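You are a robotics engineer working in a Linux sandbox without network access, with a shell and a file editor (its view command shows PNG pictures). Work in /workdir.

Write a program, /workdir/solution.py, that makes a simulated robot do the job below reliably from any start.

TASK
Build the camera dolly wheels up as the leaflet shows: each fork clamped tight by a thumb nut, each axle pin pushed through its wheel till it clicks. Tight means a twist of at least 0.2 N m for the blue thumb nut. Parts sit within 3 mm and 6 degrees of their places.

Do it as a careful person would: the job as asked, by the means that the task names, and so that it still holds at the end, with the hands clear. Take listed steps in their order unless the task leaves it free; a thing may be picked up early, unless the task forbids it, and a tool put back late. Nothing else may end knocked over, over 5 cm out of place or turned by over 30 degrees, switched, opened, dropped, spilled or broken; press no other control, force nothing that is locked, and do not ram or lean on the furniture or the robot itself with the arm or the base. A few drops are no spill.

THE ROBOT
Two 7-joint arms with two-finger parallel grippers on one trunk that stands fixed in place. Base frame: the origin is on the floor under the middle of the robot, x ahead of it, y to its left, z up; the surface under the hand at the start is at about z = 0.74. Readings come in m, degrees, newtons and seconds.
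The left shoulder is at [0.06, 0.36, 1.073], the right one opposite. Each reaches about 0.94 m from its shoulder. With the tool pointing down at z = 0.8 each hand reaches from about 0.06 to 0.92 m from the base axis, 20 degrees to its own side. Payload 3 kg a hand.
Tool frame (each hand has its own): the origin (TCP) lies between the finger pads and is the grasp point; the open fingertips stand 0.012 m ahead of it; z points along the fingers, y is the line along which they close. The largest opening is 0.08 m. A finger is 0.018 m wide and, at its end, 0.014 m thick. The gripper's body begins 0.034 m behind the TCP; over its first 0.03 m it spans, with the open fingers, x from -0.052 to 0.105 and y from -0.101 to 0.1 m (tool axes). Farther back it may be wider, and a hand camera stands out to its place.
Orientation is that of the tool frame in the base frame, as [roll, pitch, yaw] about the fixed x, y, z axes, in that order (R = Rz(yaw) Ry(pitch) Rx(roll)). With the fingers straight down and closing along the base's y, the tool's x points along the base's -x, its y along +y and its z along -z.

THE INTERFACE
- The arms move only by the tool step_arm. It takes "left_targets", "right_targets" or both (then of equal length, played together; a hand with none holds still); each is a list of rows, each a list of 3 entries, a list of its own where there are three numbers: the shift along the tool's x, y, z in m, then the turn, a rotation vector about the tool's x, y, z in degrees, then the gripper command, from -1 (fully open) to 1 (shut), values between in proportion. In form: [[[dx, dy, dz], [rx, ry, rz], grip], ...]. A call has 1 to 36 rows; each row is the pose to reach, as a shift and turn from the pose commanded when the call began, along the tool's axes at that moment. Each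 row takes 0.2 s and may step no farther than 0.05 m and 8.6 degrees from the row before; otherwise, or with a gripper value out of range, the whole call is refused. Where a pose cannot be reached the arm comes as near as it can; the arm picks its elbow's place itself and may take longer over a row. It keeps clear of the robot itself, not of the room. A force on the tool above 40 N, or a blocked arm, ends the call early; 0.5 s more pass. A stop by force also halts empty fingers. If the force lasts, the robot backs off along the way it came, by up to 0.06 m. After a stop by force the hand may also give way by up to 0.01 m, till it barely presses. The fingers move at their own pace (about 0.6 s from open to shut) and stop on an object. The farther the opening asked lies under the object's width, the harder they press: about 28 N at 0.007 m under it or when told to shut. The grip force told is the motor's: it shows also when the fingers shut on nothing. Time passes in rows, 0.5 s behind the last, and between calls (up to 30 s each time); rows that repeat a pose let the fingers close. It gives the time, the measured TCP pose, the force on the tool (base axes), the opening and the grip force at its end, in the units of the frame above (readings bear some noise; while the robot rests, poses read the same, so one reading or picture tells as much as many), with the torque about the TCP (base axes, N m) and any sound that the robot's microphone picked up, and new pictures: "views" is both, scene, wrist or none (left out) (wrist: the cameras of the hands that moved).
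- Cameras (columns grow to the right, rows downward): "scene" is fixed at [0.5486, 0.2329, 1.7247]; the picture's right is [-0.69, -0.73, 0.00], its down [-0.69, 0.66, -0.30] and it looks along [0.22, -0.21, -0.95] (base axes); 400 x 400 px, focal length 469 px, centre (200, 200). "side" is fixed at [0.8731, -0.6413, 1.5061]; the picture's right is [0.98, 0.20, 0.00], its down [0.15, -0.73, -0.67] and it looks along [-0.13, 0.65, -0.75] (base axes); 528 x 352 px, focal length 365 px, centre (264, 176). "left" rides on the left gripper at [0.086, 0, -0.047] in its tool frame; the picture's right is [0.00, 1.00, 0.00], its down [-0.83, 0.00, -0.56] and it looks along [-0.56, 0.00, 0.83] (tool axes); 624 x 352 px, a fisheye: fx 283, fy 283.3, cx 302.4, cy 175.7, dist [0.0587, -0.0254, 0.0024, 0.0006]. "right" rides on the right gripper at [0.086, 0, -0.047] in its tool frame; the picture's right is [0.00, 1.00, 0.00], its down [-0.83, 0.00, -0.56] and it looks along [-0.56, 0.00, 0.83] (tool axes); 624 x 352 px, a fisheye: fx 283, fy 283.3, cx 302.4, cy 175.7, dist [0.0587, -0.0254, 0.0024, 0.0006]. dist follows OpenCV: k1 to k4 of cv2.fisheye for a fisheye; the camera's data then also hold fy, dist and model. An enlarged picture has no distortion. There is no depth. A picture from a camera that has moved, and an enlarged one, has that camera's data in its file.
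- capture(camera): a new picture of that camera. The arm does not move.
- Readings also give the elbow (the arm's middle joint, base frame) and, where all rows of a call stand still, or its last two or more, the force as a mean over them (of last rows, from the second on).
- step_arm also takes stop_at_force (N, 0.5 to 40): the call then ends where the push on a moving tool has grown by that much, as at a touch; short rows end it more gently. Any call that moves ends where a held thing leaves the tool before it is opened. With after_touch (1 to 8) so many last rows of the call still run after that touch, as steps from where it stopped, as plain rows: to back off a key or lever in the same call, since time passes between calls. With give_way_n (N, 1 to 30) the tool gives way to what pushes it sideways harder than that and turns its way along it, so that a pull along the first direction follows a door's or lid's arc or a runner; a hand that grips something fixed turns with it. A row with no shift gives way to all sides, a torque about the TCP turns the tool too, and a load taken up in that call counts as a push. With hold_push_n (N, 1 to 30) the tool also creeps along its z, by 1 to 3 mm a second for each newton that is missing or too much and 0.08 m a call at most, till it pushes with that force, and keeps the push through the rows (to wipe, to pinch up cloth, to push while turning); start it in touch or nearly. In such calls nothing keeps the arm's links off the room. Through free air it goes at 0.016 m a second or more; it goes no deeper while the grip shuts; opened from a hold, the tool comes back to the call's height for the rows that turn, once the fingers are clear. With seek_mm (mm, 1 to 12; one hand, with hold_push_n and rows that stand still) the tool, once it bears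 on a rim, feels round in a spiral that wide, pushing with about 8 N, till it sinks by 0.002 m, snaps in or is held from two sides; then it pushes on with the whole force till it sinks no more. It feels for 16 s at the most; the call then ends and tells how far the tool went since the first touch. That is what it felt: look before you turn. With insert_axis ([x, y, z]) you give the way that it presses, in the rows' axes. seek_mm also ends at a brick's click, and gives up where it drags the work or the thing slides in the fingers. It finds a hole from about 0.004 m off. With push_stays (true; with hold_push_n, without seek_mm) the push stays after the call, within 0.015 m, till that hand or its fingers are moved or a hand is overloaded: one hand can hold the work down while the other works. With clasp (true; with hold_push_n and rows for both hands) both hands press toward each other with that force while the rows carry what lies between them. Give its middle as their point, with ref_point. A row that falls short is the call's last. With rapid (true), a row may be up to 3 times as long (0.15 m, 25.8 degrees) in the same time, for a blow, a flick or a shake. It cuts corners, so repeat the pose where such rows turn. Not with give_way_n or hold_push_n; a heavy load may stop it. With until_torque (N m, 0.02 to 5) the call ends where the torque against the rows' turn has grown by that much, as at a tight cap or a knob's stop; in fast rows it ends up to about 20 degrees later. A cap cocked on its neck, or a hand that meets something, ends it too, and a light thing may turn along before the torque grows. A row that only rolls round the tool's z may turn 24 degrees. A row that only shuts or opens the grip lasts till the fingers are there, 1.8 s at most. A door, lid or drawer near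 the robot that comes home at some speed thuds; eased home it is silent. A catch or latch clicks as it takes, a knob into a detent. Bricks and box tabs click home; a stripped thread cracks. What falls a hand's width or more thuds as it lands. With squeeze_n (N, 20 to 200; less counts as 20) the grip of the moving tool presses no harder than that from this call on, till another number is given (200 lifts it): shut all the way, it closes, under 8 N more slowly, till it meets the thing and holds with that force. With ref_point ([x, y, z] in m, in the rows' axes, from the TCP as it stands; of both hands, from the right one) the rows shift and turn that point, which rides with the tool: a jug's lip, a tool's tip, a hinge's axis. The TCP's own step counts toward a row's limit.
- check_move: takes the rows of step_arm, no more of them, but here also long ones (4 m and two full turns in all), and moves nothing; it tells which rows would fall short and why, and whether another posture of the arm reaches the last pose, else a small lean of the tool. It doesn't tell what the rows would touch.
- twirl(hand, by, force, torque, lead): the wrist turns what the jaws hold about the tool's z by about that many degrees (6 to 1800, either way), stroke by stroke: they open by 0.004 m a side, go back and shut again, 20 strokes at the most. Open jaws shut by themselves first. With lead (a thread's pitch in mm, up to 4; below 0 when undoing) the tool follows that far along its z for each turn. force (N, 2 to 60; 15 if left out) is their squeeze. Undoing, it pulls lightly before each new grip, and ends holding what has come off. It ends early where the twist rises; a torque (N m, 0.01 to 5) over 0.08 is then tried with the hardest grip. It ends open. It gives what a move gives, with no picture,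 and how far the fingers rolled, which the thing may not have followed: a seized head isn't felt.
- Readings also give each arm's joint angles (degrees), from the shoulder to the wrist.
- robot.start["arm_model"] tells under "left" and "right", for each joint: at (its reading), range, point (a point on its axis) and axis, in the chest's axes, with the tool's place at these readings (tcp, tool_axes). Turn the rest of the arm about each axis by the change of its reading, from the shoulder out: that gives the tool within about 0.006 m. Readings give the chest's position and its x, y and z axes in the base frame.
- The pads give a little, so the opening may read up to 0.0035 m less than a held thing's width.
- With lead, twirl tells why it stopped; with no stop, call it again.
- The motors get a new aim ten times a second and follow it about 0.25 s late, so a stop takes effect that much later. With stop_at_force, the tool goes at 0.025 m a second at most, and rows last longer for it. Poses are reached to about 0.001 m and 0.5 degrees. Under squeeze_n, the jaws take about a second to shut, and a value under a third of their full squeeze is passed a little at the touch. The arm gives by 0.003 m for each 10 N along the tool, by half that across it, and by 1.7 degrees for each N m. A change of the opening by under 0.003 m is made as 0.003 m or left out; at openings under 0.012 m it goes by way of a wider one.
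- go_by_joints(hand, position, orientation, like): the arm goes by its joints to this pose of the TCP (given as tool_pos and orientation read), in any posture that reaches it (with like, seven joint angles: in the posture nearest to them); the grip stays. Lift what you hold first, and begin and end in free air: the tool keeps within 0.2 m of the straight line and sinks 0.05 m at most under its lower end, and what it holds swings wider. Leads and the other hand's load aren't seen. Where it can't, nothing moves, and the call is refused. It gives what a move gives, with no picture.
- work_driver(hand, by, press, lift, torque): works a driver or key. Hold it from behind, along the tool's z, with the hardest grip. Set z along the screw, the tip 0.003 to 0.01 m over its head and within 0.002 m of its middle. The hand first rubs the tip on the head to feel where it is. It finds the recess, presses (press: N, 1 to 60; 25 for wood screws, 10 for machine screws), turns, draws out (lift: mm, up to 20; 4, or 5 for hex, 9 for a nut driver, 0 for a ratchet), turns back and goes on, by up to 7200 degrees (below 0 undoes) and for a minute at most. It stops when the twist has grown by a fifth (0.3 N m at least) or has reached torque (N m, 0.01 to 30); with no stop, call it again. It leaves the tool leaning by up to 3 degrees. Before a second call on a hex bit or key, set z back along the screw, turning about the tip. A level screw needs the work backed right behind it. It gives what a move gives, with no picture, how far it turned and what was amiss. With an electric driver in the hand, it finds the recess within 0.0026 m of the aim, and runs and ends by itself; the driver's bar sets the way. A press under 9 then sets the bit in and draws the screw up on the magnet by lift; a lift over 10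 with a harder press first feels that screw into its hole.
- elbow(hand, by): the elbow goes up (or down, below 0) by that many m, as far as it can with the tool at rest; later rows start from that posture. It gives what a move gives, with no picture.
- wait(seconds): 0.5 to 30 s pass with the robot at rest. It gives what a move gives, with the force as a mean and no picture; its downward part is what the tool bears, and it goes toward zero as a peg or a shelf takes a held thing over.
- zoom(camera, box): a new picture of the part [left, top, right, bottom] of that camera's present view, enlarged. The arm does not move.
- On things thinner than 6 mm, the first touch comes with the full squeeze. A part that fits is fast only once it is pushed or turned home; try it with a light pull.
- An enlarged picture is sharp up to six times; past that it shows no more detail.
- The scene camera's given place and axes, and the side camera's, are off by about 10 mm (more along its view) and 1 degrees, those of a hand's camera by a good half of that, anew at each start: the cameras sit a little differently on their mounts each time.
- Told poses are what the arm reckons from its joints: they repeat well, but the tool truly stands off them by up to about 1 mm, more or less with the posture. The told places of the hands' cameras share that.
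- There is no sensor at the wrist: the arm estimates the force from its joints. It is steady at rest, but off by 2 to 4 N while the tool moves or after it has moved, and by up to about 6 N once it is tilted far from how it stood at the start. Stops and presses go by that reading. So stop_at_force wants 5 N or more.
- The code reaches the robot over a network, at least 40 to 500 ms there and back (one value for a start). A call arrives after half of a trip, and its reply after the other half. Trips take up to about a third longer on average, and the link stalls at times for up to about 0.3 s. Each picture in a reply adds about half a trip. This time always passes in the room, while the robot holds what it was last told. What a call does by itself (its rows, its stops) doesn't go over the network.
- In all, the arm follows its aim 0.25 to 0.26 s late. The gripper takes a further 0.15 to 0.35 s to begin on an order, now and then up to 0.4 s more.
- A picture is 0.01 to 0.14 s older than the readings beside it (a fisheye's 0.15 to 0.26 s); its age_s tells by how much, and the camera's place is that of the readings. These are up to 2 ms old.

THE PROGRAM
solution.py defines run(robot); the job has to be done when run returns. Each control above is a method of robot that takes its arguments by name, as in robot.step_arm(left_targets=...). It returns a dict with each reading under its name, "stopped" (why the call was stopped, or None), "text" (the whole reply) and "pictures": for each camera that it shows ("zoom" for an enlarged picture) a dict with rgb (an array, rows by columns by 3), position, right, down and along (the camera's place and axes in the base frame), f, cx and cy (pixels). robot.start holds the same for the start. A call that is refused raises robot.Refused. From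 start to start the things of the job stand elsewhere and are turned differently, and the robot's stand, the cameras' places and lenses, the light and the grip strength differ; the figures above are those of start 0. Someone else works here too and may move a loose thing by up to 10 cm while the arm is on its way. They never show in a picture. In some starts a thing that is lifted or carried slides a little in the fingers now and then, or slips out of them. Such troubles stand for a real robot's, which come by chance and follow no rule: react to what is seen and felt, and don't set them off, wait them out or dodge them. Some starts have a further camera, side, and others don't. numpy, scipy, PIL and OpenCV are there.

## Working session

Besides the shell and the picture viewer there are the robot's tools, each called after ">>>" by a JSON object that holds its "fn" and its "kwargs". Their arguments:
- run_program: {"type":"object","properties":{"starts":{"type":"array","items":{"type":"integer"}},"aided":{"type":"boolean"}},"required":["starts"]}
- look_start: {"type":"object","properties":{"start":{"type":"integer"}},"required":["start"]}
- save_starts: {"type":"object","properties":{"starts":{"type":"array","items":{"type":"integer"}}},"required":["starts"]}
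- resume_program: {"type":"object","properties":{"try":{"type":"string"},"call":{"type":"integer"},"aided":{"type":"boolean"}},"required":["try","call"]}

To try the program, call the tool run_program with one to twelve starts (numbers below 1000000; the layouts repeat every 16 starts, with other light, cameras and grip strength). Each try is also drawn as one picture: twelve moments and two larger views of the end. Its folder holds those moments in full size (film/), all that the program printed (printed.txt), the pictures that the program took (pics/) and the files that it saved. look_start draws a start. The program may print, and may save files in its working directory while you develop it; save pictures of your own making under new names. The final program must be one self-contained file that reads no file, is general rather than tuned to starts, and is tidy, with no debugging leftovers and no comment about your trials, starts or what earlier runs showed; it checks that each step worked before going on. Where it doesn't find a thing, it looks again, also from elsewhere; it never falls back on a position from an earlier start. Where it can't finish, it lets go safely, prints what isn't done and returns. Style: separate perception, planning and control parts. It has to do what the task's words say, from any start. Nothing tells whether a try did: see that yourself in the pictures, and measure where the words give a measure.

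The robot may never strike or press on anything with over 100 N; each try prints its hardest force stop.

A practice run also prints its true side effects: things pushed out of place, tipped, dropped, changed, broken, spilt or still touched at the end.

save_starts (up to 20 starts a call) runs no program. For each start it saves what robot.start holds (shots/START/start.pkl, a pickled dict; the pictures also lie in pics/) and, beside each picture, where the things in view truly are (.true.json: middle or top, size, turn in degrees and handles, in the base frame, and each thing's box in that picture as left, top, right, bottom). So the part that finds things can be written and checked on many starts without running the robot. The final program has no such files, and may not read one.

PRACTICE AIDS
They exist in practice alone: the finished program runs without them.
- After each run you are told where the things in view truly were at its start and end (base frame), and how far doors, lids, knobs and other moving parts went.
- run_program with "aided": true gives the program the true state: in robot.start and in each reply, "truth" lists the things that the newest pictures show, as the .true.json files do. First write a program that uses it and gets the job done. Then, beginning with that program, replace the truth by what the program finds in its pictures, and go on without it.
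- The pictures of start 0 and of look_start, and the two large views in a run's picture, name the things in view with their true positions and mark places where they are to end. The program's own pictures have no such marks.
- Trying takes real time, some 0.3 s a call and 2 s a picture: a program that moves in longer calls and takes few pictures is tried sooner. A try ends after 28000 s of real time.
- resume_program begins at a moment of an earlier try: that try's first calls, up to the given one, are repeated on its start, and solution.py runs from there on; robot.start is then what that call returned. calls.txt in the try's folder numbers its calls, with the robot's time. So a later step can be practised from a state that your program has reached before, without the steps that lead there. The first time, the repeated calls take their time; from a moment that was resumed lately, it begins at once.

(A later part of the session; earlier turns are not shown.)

```bash
cd /workdir && sed -n 1,215p runs/016_start16/log.txt | cut -c1-215
```

```text
   0.0 #0 == build
   0.0 #0 == prepare
   3.0 #1     step_arm l 8  [519.6 400.  960.1] hd 0.0 F [0.6, 0.3, -0.2] Tz -0.05 w 80.1/0 j7 -4.5  ["left joints allow a turn about the tool's z of: [200.0, -120.0]"]
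   5.2 #2     step_arm r 8  [ 519.8 -400.2  959.9] hd -0.1 F [1.1, -1.6, -1.2] Tz 0.01 w 80.1/0 j7 -4.6  ["right joints allow a turn about the tool's z of: [120.0, -200.0]"]
   5.2 #2 == overview left 0
   7.4 #3     step_arm l 8  [699.9 270.3 992.6] hd -0.1 F [-0.6, -0.1, 0.1] Tz -0.1 w 80.1/0 j7 6.9  ["left joints allow a turn about the tool's z of: [230.0, -120.0]"]
   7.4 #4 look 1
  10.1 #5     step_arm l 9  [699.7  20.3 991. ] hd 0.1 F [0.1, -0.3, -1.1] Tz -0.05 w 80.1/0 j7 27.2  ["left joints allow a turn about the tool's z of: [250.0, -100.0]"]
  10.1 #6 look 2
  10.1 #6 detect 1 fork 7.0s 0.77[616.4 163.4]/80 0.33[858.6 272.1]/-65 0.29[761.8 227.4]/-62 0.26[814.3 282.5]/-160 0.13[882.9 217.8]/100
  10.1 #6 detect 2 fork 5.8s 0.83[610.3  32.5]/96 0.73[601.  -85.3]/-110 0.18[610.2 113.7]/80 0.00[ 582.4 -134.1]/69
  10.1 #6 == calibrate left 
  25.6 #7     step_arm l 9  [618.8 163.2 825. ] hd -0.2 F [0.6, 0.0, 1.5] Tz 0.05 w 80.1/0 j7 20.4  ["left joints allow a turn about the tool's z of: [260.0, -130.0]"]
  25.6 #8 look 3
  25.6 #8 relocate 3 fork 0.87 [-1.4 -2.7 -1.3  0.2 -0.1  0.3] at [614.  134.  732.1] 80.8 col 1.00
  25.6 #8 mount [-0.0, 3.97, -5.83, -0.42, -0.37, -0.25] 0.06
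  29.6 #9     step_arm l 14  [621.5 145.4 906.2] hd -89.7 F [-0.8, 1.5, -0.7] Tz -0.28 w 80.1/0 j7 -45.0  ["left joints allow a turn about the tool's z of: [170.0, -170.0]"]
  29.6 #10 look 4
  29.6 #10 relocate 4 fork 0.84 [-0.1 -2.   0.9 -0.7 -0.   0.2] at [617.1 132.5 740.9] 80.9 col 1.00
  29.6 #10 mount [0.97, 4.54, -5.4, -0.3, -0.94, 0.13] 0.09
  33.3 #11     step_arm l 14  [619.3 158.3 824.1] hd -180.0 F [-0.5, 0.1, 0.7] Tz 0.12 w 80.1/0 j7 -141.4  ["left joints allow a turn about the tool's z of: [80.0, -310.0]"]
  33.3 #12 look 5
  33.3 #12 relocate 5 fork 0.96 [-0.5 -0.7 -0.7  0.  -0.5 -0.3] at [615.7 131.8 739.3] 80.1 col 1.00
  33.3 #12 mount [-0.96, 4.97, -5.58, -0.28, -0.35, -0.21] 0.12
  36.8 #13     step_arm l 13  [627.7 184.9 837.3] hd -100.0 F [0.4, 0.2, 0.1] Tz -0.09 w 80.1/0 j7 -83.9  ["left joints allow a turn about the tool's z of: [160.0, -240.0]"]
  36.8 #14 look 6
  36.8 #14 relocate 6 fork 0.82 [ 0.6  0.1  0.9  0.4 -0.  -0.4] at [615.9 132.6 740.9] 80.5 col 1.00
  36.8 #14 mount [-1.08, 4.87, -5.38, -0.32, -0.31, 0.43] 0.18
  40.4 #15     step_arm l 13  [640.4 153.9 867.2] hd -20.3 F [-0.9, 0.5, -1.1] Tz -0.09 w 80.1/0 j7 0.4  ["left joints allow a turn about the tool's z of: [230.0, -130.0]"]
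  40.4 #16 look 7
  40.4 #16 relocate 7 fork 0.88 [ 0.   0.4 -0.1 -0.1 -0.1 -0.1] at [615.2 132.1 739.9] 80.0 col 1.00
  40.4 #16 mount [-0.97, 4.76, -5.34, -0.38, -0.35, 0.53] 0.19
  40.4 #16 == overview right 0
  43.7 #17     step_arm l 11  [519.3 399.9 959.4] hd 0.0 F [0.4, -1.0, -0.7] Tz -0.04 w 80.1/0 j7 -4.2  ["left joints allow a turn about the tool's z of: [200.0, -120.0]"]
  45.8 #18     step_arm r 7  [ 699.4 -329.3  992.1] hd -0.1 F [-0.4, -2.4, -1.3] Tz -0.11 w 80.1/0 j7 2.4  ["right joints allow a turn about the tool's z of: [120.0, -220.0]"]
  45.8 #19 look 8
  48.4 #20     step_arm r 9  [698.9 -79.9 993. ] hd 0.0 F [0.5, -2.5, 0.2] Tz -0.15 w 80.1/0 j7 22.7  ["right joints allow a turn about the tool's z of: [100.0, -250.0]"]
  48.4 #21 look 9
  48.4 #21 detect 8 fork 4.8s 0.62[ 621.7 -210.3]/-102 0.29[ 845.9 -256.3]/-89 0.23[ 884.9 -303.7]/-66 0.22[ 891.4 -354. ]/102
  48.4 #21 detect 9 fork 6.1s 0.84[611.   29.7]/96 0.70[ 622.1 -208.1]/-103 0.40[ 593.6 -111.5]/-110 0.39[611.7 -62.5]/69
  48.4 #21 == calibrate right 
  61.8 #22     step_arm r 8  [ 625.6 -208.5  840. ] hd 0.0 F [3.0, -2.0, -0.5] Tz -0.09 w 80.1/0 j7 15.9  ["right joints allow a turn about the tool's z of: [140.0, -260.0]"]
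  61.8 #23 look 10
  61.8 #23 relocate 10 fork 0.89 [ 1.1 -1.4 -3.   0.2 -0.1 -0.5] at [ 626.8 -181.7  745.4] -103.8 col 1.00
  61.8 #23 mount [-0.03, -3.16, 4.6, -0.06, 0.24, 0.17] 0.04
  65.6 #24     step_arm r 13  [ 621.1 -186.3  916.8] hd 90.4 F [0.5, -2.8, 0.2] Tz -0.14 w 80.1/0 j7 -48.2  ["right joints allow a turn about the tool's z of: [170.0, -170.0]"]
  65.6 #25 look 11
  65.6 #25 relocate 11 fork 0.85 [ 5.2  2.3  1.5 -1.  -0.4  0.1] at [ 628.  -186.6  741.5] -103.7 col 1.00
  65.6 #25 mount [0.59, 0.54, 6.81, -0.06, -0.66, 1.07] 0.11
  69.3 #26     step_arm r 13  [ 627.7 -210.7  837.6] hd -179.9 F [1.2, -2.4, -1.9] Tz -0.01 w 80.1/0 j7 -148.0  ["right joints allow a turn about the tool's z of: [320.0, -80.0]"]
  69.3 #27 look 12
  69.3 #27 relocate 12 fork 0.87 [ 0.4 -1.6  0.5  0.1  0.2 -0.2] at [ 630.2 -182.8  740.5] -105.0 col 1.00
  69.3 #27 mount [-1.45, -1.28, 6.53, -0.45, 0.11, -0.01] 0.16
  73.1 #28     step_arm r 12  [ 627.9 -239.4  849.6] hd 99.7 F [0.8, -0.1, -3.4] Tz -0.11 w 80.1/0 j7 -91.2  ["right joints allow a turn about the tool's z of: [230.0, -150.0]"]
  73.1 #29 look 13
  73.1 #29 relocate 13 fork 0.88 [ 0.2  0.3  0.9  0.   0.4 -0.2] at [ 630.5 -182.9  740.9] -103.7 col 1.00
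  73.1 #29 mount [-1.39, -1.27, 6.73, -0.43, 0.09, 0.24] 0.17
  76.7 #30     step_arm r 13  [ 646.4 -200.9  880. ] hd 20.1 F [2.3, -1.9, 0.7] Tz -0.26 w 80.1/0 j7 -2.7  ["right joints allow a turn about the tool's z of: [130.0, -230.0]"]
  76.7 #31 look 14
  76.7 #31 relocate 14 fork 0.86 [-0.1  0.2  0.3  0.2  0.   0. ] at [ 630.6 -182.7  740.3] -103.8 col 1.00
  76.7 #31 mount [-1.35, -1.16, 6.76, -0.39, 0.07, 0.24] 0.16
  76.7 #31 == note_deck 
  76.7 #31 detect 1 deck 4.9s 0.19[866.7 177.3]/118 0.10[738.  250.5]/28
  76.7 #31 detect 2 deck 5.2s 0.74[800.  -48.1]/67 0.24[837.2  44.3]/68
  76.7 #31 detect 8 deck 5.1s 0.16[ 869.8 -387.9]/119 0.13[ 779.4 -325.3]/91
  76.7 #31 detect 9 deck 4.1s 0.73[800.3 -46.9]/68 0.26[911.9 -90.5]/68
  76.7 #31 == note_parts  fork
  76.7 #31 detect 1 fork 5.7s 0.77[619.9 161.6]/79 0.30[889.3 255.3]/11 0.28[872.  298.7]/-160 0.26[764.4 231.3]/112 0.21[670.5 184.3]/0
  76.7 #31 detect 2 fork 5.8s 0.85[621.9 160.6]/80 0.83[615.1  30.9]/95 0.71[604.5 -87.1]/-111 0.22[615.8  76.3]/-100 0.14[616.  114.3]/79
  76.7 #31 detect 8 fork 5.5s 0.55[ 625.5 -210.3]/-102 0.23[ 889.7 -354.6]/101 0.22[ 773.8 -317.8]/31 0.21[ 849.9 -256.1]/-89 0.21[ 880.4 -307.2]/118
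  76.7 #31 detect 9 fork 4.4s 0.84[614.5  29.4]/96 0.71[ 624.8 -209.1]/-103 0.42[605.8 -88. ]/-110 0.04[ 586.1 -139.3]/69
  76.7 #31 == note_parts  nut
  76.7 #31 detect 1 nut 0.1s 0.83[698.2 162.1]/0 0.78[687.  240.4]/0
  76.7 #31 detect 2 nut 0.1s 0.88[700.4 161. ]/0
  76.7 #31 detect 8 nut 0.1s 0.62[ 654.3 -374.3]/0 0.60[ 667.4 -293.6]/0
  76.7 #31 detect 9 nut 0.0s 
  76.7 #31 == note_parts  wheel
  76.7 #31 detect 1 wheel 0.6s 0.78[885.5 243.5]/114 0.61[862.1 287.5]/111
  76.7 #31 detect 2 wheel 0.4s 
  76.7 #31 detect 8 wheel 0.6s 0.74[ 858.1 -280.8]/117 0.66[ 881.8 -325. ]/117
  76.7 #31 detect 9 wheel 0.4s 0.22[ 831.7 -274.5]/52
  76.7 #31 == note_parts  pin
  76.7 #31 detect 1 pin 0.5s 0.92[774.6 222.1]/115 0.91[812.6 240. ]/115
  76.7 #31 detect 2 pin 0.6s 
  76.7 #31 detect 8 pin 0.6s 0.68[ 774.7 -357.3]/-61 0.55[ 812.  -337.6]/-61
  76.7 #31 detect 9 pin 0.0s 
  76.7 #31 == advance fork
  76.7 #31 == fetch right fork  near right
 108.2 #32     step_arm r 2  [ 646.5 -200.9  880.1] hd 20.2 F [2.4, -1.9, 0.6] Tz -0.25 w 48.1/0 j7 -2.8  ["right joints allow a turn about the tool's z of: [130.0, -230.0]"]
 110.6 #33     step_arm r 9  [ 594.5 -111.9  831. ] hd -21.1 F [2.2, -2.3, 0.0] Tz 0.06 w 48.1/0 j7 44.3  ["right joints allow a turn about the tool's z of: [110.0, -290.0]"]
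 110.6 #34 look 15
 110.6 #34 relocate 15 fork 0.86 [ 1.8  0.6 -0.1  0.  -0.   0.4] at [614.5 -62.9 739.9] -110.8 col 1.00
 112.2 #35     step_arm r 2  [ 595.  -114.7  798.2] hd -21.1 F [0.8, -1.3, -1.1] Tz 0.0 w 48.1/0 j7 44.6  ["right joints allow a turn about the tool's z of: [110.0, -290.0]"]
 114.5 #36     step_arm r 9 {'stop_at_force': 8.0} [ 595.5 -114.4  769.6] hd -20.7 F [-0.6, -1.9, 1.2] Tz 0.15 w 48.1/0 j7 43.8  ["right joints allow a turn about the tool's z of: [110.0, -290.0]"]
 116.4 #37     step_arm r 2  [ 595.4 -114.4  769.7] hd -20.7 F [-0.5, -1.8, 1.2] Tz 0.14 w 29.9/42 j7 43.8  ["right joints allow a turn about the tool's z of: [110.0, -290.0]"]
 117.8 #38     step_arm r 4  [ 595.  -114.4  801.7] hd -20.7 F [0.2, -3.1, -0.1] Tz -0.15 w 29.9/42 j7 44.0  ["right joints allow a turn about the tool's z of: [110.0, -290.0]"]
 117.8 #38 == mount_fork right near right 
 117.8 #38 == place right fork near right  15.0 1.8
 117.8 #38 == bring right fork near right 
 119.8 #39     step_arm r 7  [ 731.3 -133.1  799.8] hd -21.9 F [-0.3, -1.6, -0.9] Tz -0.1 w 29.9/42 j7 38.8  ["right joints allow a turn about the tool's z of: [100.0, -270.0]"]
 119.8 #40 look 16
 119.8 #40 held_pose 16 fork 0.84 [-0.  -0.  -0.2  0.5  0.  -0.1] at [751.7 -82.  769.6] -112.0 col 1.00
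 119.8 #40 relocate 16 deck 0.59 [-0.3  0.3 -0.4 -0.  -0.   0.7] at [799.6 -48.3 739.6] 68.6 col 1.00
 119.8 #40 == set_down right fork  15.0 1.8
 121.4 #41     step_arm r 2  [ 705.3 -123.7  799. ] hd -21.4 F [1.6, -2.7, -1.2] Tz -0.1 w 29.9/42 j7 39.7  ["right joints allow a turn about the tool's z of: [100.0, -280.0]"]
 122.4 #42     step_arm r 2  [ 705.9 -124.5  792.8] hd -21.4 F [1.8, -3.6, -1.8] Tz -0.02 w 29.9/42 j7 39.2  ["right joints allow a turn about the tool's z of: [100.0, -280.0]"]
 124.2 #43     step_arm r 6 {'stop_at_force': 8.0} [ 706.5 -124.   778. ] hd -21.4 F [1.3, -1.6, 0.4] Tz 0.04 w 29.9/42 j7 39.4 stopped in row 6 (right hand): the force on the tool changed by as much as was asked; t
 125.5 #44     step_arm r 2  [ 706.5 -124.   778. ] hd -21.4 F [1.1, -1.7, 0.7] Tz 0.06 w 41.9/0 j7 39.4  ["right joints allow a turn about the tool's z of: [100.0, -280.0]"]
 127.0 #45     step_arm r 4  [ 706.4 -124.6  818.1] hd -21.4 F [-0.1, -2.6, -0.5] Tz -0.2 w 41.9/0 j7 39.5  ["right joints allow a turn about the tool's z of: [100.0, -280.0]"]
 127.0 #46 look 17
 127.0 #46 relocate 17 fork 0.83 [-0.3  0.7  0.1  0.5 -0.1  0. ] at [726.3 -72.9 747.7] -111.4 col 1.00
 127.0 #46 == advance fork
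 130.7 #47     step_arm r 14  [ 519.6 -399.3  960.3] hd -0.1 F [2.6, -3.8, 1.2] Tz -0.08 w 41.9/0 j7 -3.9  ["right joints allow a turn about the tool's z of: [120.0, -200.0]"]
 130.7 #47 == fetch left fork  near left
 132.2 #48     step_arm l 2  [519.3 399.5 959.2] hd -0.1 F [1.3, -0.6, -1.2] Tz -0.01 w 48.1/0 j7 -4.2  ["left joints allow a turn about the tool's z of: [200.0, -120.0]"]
 136.9 #49     step_arm l 20  [603.6  87.6 851.2] hd -157.8 F [0.0, 0.8, -0.4] Tz -0.06 w 48.1/0 j7 -122.6  ["left joints allow a turn about the tool's z of: [110.0, -280.0]"]
 138.2 #50     step_arm l 4  [611.5  56.1 832. ] hd -173.6 F [1.0, 0.4, 1.0] Tz -0.04 w 48.1/0 j7 -134.0  ["left joints allow a turn about the tool's z of: [100.0, -290.0]"]
 138.2 #51 look 18
 138.2 #51 relocate 18 fork 0.92 [ 0.9  0.3  0.1  0.   0.  -0.5] at [617.3   2.5 740.1] 96.0 col 1.00
 139.5 #52     step_arm l 2  [612.3  57.1 798.1] hd -173.9 F [-0.2, 0.8, 0.7] Tz -0.06 w 48.1/0 j7 -134.1  ["left joints allow a turn about the tool's z of: [100.0, -300.0]"]
 141.8 #53     step_arm l 8 {'stop_at_force': 8.0} [611.1  57.1 770.1] hd -173.9 F [0.3, 0.3, -0.5] Tz 0.09 w 48.1/0 j7 -133.2  ["left joints allow a turn about the tool's z of: [100.0, -300.0]"]
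 143.2 #54     step_arm l 2  [611.   57.5 770.2] hd -173.9 F [0.0, 0.8, -0.9] Tz 0.14 w 29.9/42 j7 -133.2  ["left joints allow a turn about the tool's z of: [100.0, -300.0]"]
 144.4 #55     step_arm l 4  [611.1  57.2 802.7] hd -173.9 F [2.1, 0.1, -0.8] Tz -0.09 w 0.0/32 j7 -133.9 stopped in row 4 (left hand): the held thing left the tool; the commanded pose is now the measured one ["left
 144.4 #55 !! fetch the left arm was stopped: stopped in row 4 (left hand): the held thing left the tool; the commanded pose is now the measured one
 144.4 #55 !! advance the left arm was stopped: stopped in row 4 (left hand): the held thing left the tool; the commanded pose is now the measured one
 144.4 #55 == recover fork 0
 145.6 #56     step_arm l 2  [611.1  57.2 802.6] hd -173.9 F [2.0, -0.1, -0.9] Tz -0.09 w 29.9/0 j7 -133.9  ["left joints allow a turn about the tool's z of: [100.0, -300.0]"]
 147.2 #57     step_arm l 5  [611.4  57.5 860.1] hd -173.9 F [1.3, -0.3, -0.5] Tz -0.17 w 29.9/0 j7 -135.4  ["left joints allow a turn about the tool's z of: [100.0, -300.0]"]
 147.2 #57 == overview left 0
 151.8 #58     step_arm l 20  [687.  253.  973.7] hd -15.6 F [-0.4, -0.2, -0.3] Tz -0.12 w 29.9/0 j7 -8.3  ["left joints allow a turn about the tool's z of: [210.0, -150.0]"]
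 153.0 #59     step_arm l 3  [694.2 272.7 984.7] hd -0.1 F [-0.3, -0.7, -0.7] Tz -0.21 w 29.9/0 j7 3.0  ["left joints allow a turn about the tool's z of: [220.0, -120.0]"]
 153.0 #60 look 19
 155.6 #61     step_arm l 9  [695.5  23.6 985. ] hd 0.2 F [-0.2, 0.1, -0.7] Tz -0.06 w 29.9/0 j7 23.9  ["left joints allow a turn about the tool's z of: [250.0, -100.0]"]
 155.6 #62 look 20
 155.6 #62 == note_deck 
 155.6 #62 detect 19 deck 4.6s 0.18[882.9 227.6]/27 0.17[815.9 308.4]/0
 155.6 #62 detect 20 deck 5.0s 0.69[800.3 -48.7]/67 0.15[846.3  69.7]/67
 155.6 #62 == note_parts  fork
 155.6 #62 detect 19 fork 5.6s 0.76[619.6 160.9]/79 0.29[867.5 265.2]/-68
 155.6 #62 detect 20 fork 5.4s 0.83[615.2  31.2]/95 0.41[ 716.6 -101.9]/-112 0.26[812.8 198. ]/21 0.15[893.5 197.7]/109 0.14[ 696.6 -152.8]/67
 155.6 #62 == advance fork
 155.6 #62 == fetch left fork  near left
 177.7 #63     step_arm l 2  [695.5  23.7 985. ] hd 0.3 F [0.1, 0.0, -0.8] Tz -0.07 w 48.1/0 j7 23.9  ["left joints allow a turn about the tool's z of: [250.0, -100.0]"]
 182.3 #64     step_arm l 20  [620.5  54.1 854.1] hd -159.5 F [1.4, -0.2, -0.2] Tz 0.01 w 48.1/0 j7 -119.6  ["left joints allow a turn about the tool's z of: [110.0, -280.0]"]
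 183.7 #65     step_arm l 4  [613.4  57.5 832.3] hd -175.1 F [-0.5, 0.7, 0.6] Tz 0.08 w 48.1/0 j7 -134.9  ["left joints allow a turn about the tool's z of: [90.0, -300.0]"]
 183.7 #66 look 21
 183.7 #66 relocate 21 fork 0.93 [-0.4  0.6  0.1  0.   0.   0.1] at [617.    2.9 740.1] 95.1 col 1.00
 184.9 #67     step_arm l 2  [611.9  58.  798.6] hd -175.1 F [-0.1, 0.6, 0.0] Tz -0.06 w 48.1/0 j7 -133.6  ["left joints allow a turn about the tool's z of: [90.0, -300.0]"]
 187.3 #68     step_arm l 9 {'stop_at_force': 8.0} [612.5  57.4 769.4] hd -174.6 F [0.0, 1.3, 0.4] Tz 0.07 w 48.1/0 j7 -132.4  ["left joints allow a turn about the tool's z of: [90.0, -300.0]"]
 188.7 #69     step_arm l 2  [612.4  57.4 769.4] hd -174.6 F [0.0, 1.5, 0.3] Tz 0.07 w 29.9/42 j7 -132.3  ["left joints allow a turn about the tool's z of: [90.0, -300.0]"]
 190.1 #70     step_arm l 4  [612.1  57.8 801.2] hd -174.6 F [0.6, 0.3, -1.4] Tz -0.06 w 29.9/42 j7 -133.1  ["left joints allow a turn about the tool's z of: [90.0, -300.0]"]
 190.1 #70 == mount_fork left near left 
 190.1 #70 == place left fork near left  15.0 1.8
 190.1 #70 == bring left fork near left 
 192.5 #71     step_arm l 8  [758.7  81.  800.3] hd 157.9 F [0.8, -0.6, -1.2] Tz 0.04 w 29.9/42 j7 -169.4  ["left joints allow a turn about the tool's z of: [40.0, -320.0]"]
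 192.5 #72 look 22
 192.5 #72 held_pose 22 fork 0.83 [ 0.4  0.8  0.5  0.7  0.2 -0.2] at [737.5  30.7 770.8] 67.7 col 1.00
 192.5 #72 relocate 22 deck 0.64 [ 0.6  0.8 -0.2  0.   0.   0.1] at [799.8 -47.8 739.8] 67.9 col 1.00
 192.5 #72 == set_down left fork  15.0 1.8
 194.1 #73     step_arm l 2  [783.6  71.1 798.3] hd 157.8 F [0.7, -0.1, -1.1] Tz -0.07 w 29.9/42 j7 -171.5  ["left joints allow a turn about the tool's z of: [40.0, -310.0]"]
 195.1 #74     step_arm l 2  [783.8  71.6 793.2] hd 158.3 F [0.2, -0.1, -0.7] Tz -0.01 w 29.9/42 j7 -170.5  ["left joints allow a turn about the tool's z of: [40.0, -310.0]"]
 196.2 #75     step_arm l 6 {'stop_at_force': 8.0} [783.5  71.9 789.7] hd 158.2 F [0.6, -0.1, -1.1] Tz 0.06 w 29.9/42 j7 -170.8 stopped in row 3 (left hand): the force on the tool changed by as much as was asked; th
 197.2 #76     step_arm l 2  [784.2  70.6 797.9] hd 158.2 F [-0.1, 0.3, -0.6] Tz -0.02 w 29.9/42 j7 -170.8  ["left joints allow a turn about the tool's z of: [40.0, -310.0]"]
 197.2 #76 == bring left fork near left 
 198.6 #77     step_arm l 4  [757.1  82.5 799.6] hd 157.6 F [-0.4, -0.4, -0.2] Tz -0.06 w 29.9/42 j7 -169.6  ["left joints allow a turn about the tool's z of: [40.0, -320.0]"]
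 198.6 #78 look 23
 198.6 #78 held_pose 23 fork 0.86 [ 0.4  0.9  0.5  0.7  0.3 -0.2] at [735.5  32.2 770.3] 67.4 col 1.00
 198.6 #78 relocate 23 deck 0.48 [ 1.3  0.2 -0.1 -0.   0.   0.1] at [800.1 -46.5 739.8] 68.0 col 1.00
 198.6 #78 == set_down left fork  15.0 1.8
 200.2 #79     step_arm l 2  [784.3  73.4 798.7] hd 158.6 F [-0.2, 0.4, -2.0] Tz -0.04 w 29.9/42 j7 -170.7  ["left joints allow a turn about the tool's z of: [40.0, -310.0]"]
 201.2 #80     step_arm l 2  [783.5  72.5 793. ] hd 158.1 F [0.3, 0.1, -1.8] Tz -0.02 w 29.9/43 j7 -170.6  ["left joints allow a turn about the tool's z of: [40.0, -310.0]"]
 203.0 #81     step_arm l 6 {'stop_at_force': 8.0} [783.6  72.2 779.3] hd 158.0 F [0.3, -0.1, -1.9] Tz -0.04 w 29.9/42 j7 -171.1 stopped in row 6 (left hand): the force on the tool changed by as much as was asked; t
 204.2 #82     step_arm l 2  [783.7  72.1 779.4] hd 158.0 F [0.2, -0.1, -1.2] Tz -0.04 w 41.9/0 j7 -171.1  ["left joints allow a turn about the tool's z of: [40.0, -310.0]"]
 205.6 #83     step_arm l 4  [783.8  72.6 820.1] hd 158.0 F [0.7, -1.1, -0.4] Tz -0.2 w 41.9/0 j7 -171.0  ["left joints allow a turn about the tool's z of: [40.0, -310.0]"]
 205.6 #84 look 24
 205.6 #84 relocate 24 fork 0.88 [-1.2  0.1  0.7 -0.4  0.2 -0.4] at [762.6  21.2 748.4] 67.7 col 1.00
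 205.6 #84 == advance fork
 210.5 #85     step_arm l 20  [611.2 287.2 939.3] hd -69.8 F [0.3, -0.9, -0.6] Tz 0.05 w 41.9/0 j7 -60.9  ["left joints allow a turn about the tool's z of: [150.0, -180.0]"]
 213.1 #86     step_arm l 10  [520.3 399.7 959.9] hd -0.1 F [0.8, -1.0, -0.7] Tz -0.07 w 41.9/0 j7 -5.0  ["left joints allow a turn about the tool's z of: [200.0, -120.0]"]
 213.1 #86 == fetch right fork  far right
 214.5 #87     step_arm r 2  [ 519.7 -399.4  960.3] hd -0.2 F [2.2, -2.4, -1.4] Tz -0.1 w 47.8/0 j7 -3.9  ["right joints allow a turn about the tool's z of: [120.0, -200.0]"]
 219.1 #88     step_arm r 20  [ 613.6 -243.4  846.2] hd 158.7 F [-0.4, -0.5, -0.8] Tz -0.04 w 47.8/0 j7 -141.9  ["right joints allow a turn about the tool's z of: [300.0, -100.0]"]
 220.3 #89     step_arm r 3  [ 618.2 -235.5  831.6] hd 166.6 F [1.4, -2.0, 0.4] Tz 0.02 w 47.8/0 j7 -147.9  ["right joints allow a turn about the tool's z of: [310.0, -90.0]"]
 220.3 #90 look 25
 220.3 #90 relocate 25 fork 0.90 [ 1.2 -1.  -0.  -0.  -0.  -0.3] at [ 630.2 -182.8  740. ] -103.9 col 1.00
 221.6 #91     step_arm r 2  [ 616.8 -235.8  798.1] hd 166.0 F [1.6, -0.5, -0.2] Tz -0.03 w 47.8/0 j7 -148.2  ["right joints allow a turn about the tool's z of: [310.0, -90.0]"]
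 224.1 #92     step_arm r 9 {'stop_at_force': 8.0} [ 617.6 -236.1  770. ] hd 166.0 F [0.9, -1.7, 0.6] Tz -0.07 w 47.8/0 j7 -146.7  ["right joints allow a turn about the tool's z of: [310.0, -90.0]"]
 226.0 #93     step_arm r 2  [ 617.6 -236.1  770. ] hd 166.0 F [1.0, -1.6, 0.5] Tz -0.07 w 29.9/41 j7 -146.7  ["right joints allow a turn about the tool's z of: [310.0, -90.0]"]
 227.4 #94     step_arm r 4  [ 617.4 -236.6  802. ] hd 166.0 F [1.8, -2.4, -2.1] Tz -0.14 w 29.9/42 j7 -147.2  ["right joints allow a turn about the tool's z of: [310.0, -90.0]"]
 227.4 #94 == mount_fork right far right 
 227.4 #94 == place right fork far right  15.0 1.8
 227.4 #94 == bring right fork far right 
 229.8 #95     step_arm r 9  [ 790.4 -155.3  799.9] hd 158.4 F [-1.0, -2.4, -1.7] Tz -0.01 w 29.9/42 j7 -138.8  ["right joints allow a turn about the tool's z of: [280.0, -80.0]"]
 229.8 #96 look 26
 229.8 #96 held_pose 26 fork 0.84 [-0.  -0.7 -0.4 -1.2  0.1 -0. ] at [ 810.  -104.   769.4] -111.6 col 1.00
 229.8 #96 relocate 26 deck 0.32 [-2.6 -0.6 -0.1  0.  -0.   0.4] at [799.6 -49.2 739.6] 68.5 col 1.00
 229.8 #96 == find_deck right
 232.5 #97     step_arm r 16  [ 776.7 -149.7  887.2] hd 127.3 F [-0.1, -1.6, 0.0] Tz -0.04 w 0.0/30 j7 -110.0 stopped in row 7 (right hand): the held thing left the tool; the commanded pose is now the measured one [
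 232.5 #97 !! find_deck the right arm was stopped: stopped in row 7 (right hand): the held thing left the tool; the commanded pose is now the measured one
 232.5 #97 !! bring the right arm was stopped: stopped in row 7 (right hand): the held thing left the tool; the commanded pose is now the measured one
 232.5 #97 !! place the right arm was stopped: stopped in row 7 (right hand): the held thing left the tool; the commanded pose is now the measured one
 232.5 #97 !! mount_fork the right arm was stopped: stopped in row 7 (right hand): the held thing left the tool; the commanded pose is now the measured one
 232.5 #97 !! advance the right arm was stopped: stopped in row 7 (right hand): the held thing left the tool; the commanded pose is now the measured one
 232.5 #97 == recover fork 1
 233.9 #98     step_arm r 2  [ 776.9 -149.6  887.7] hd 127.4 F [0.1, -0.6, -0.6] Tz -0.06 w 29.9/0 j7 -110.1  ["right joints allow a turn about the tool's z of: [250.0, -110.0]"]
 234.9 #99     step_arm r 2  [ 776.9 -149.6  887.7] hd 127.4 F [0.1, -0.6, -0.6] Tz -0.06 w 29.9/0 j7 -110.1  ["right joints allow a turn about the tool's z of: [250.0, -110.0]"]
 234.9 #99 == overview right 1
 237.7 #100     step_arm r 11  [ 661.  -444.8  991.8] hd 59.7 F [1.3, -1.3, 0.7] Tz -0.17 w 29.9/0 j7 -64.9  ["right joints allow a turn about the tool's z of: [220.0, -150.0]"]
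 237.7 #101 look 27
 240.3 #102     step_arm r 9  [ 660.2 -194.2  989.8] hd 60.2 F [0.5, -3.2, -1.3] Tz -0.01 w 29.9/0 j7 -42.2  ["right joints allow a turn about the tool's z of: [170.0, -170.0]"]
 240.3 #103 look 28
 240.3 #103 == note_deck 
 240.3 #103 detect 27 deck 4.4s 0.16[ 778.5 -343.5]/89 0.16[ 778.9 -463.2]/91
 240.3 #103 detect 28 deck 4.4s 0.54[800.6 -46.5]/68
 240.3 #103 == note_parts  fork
```

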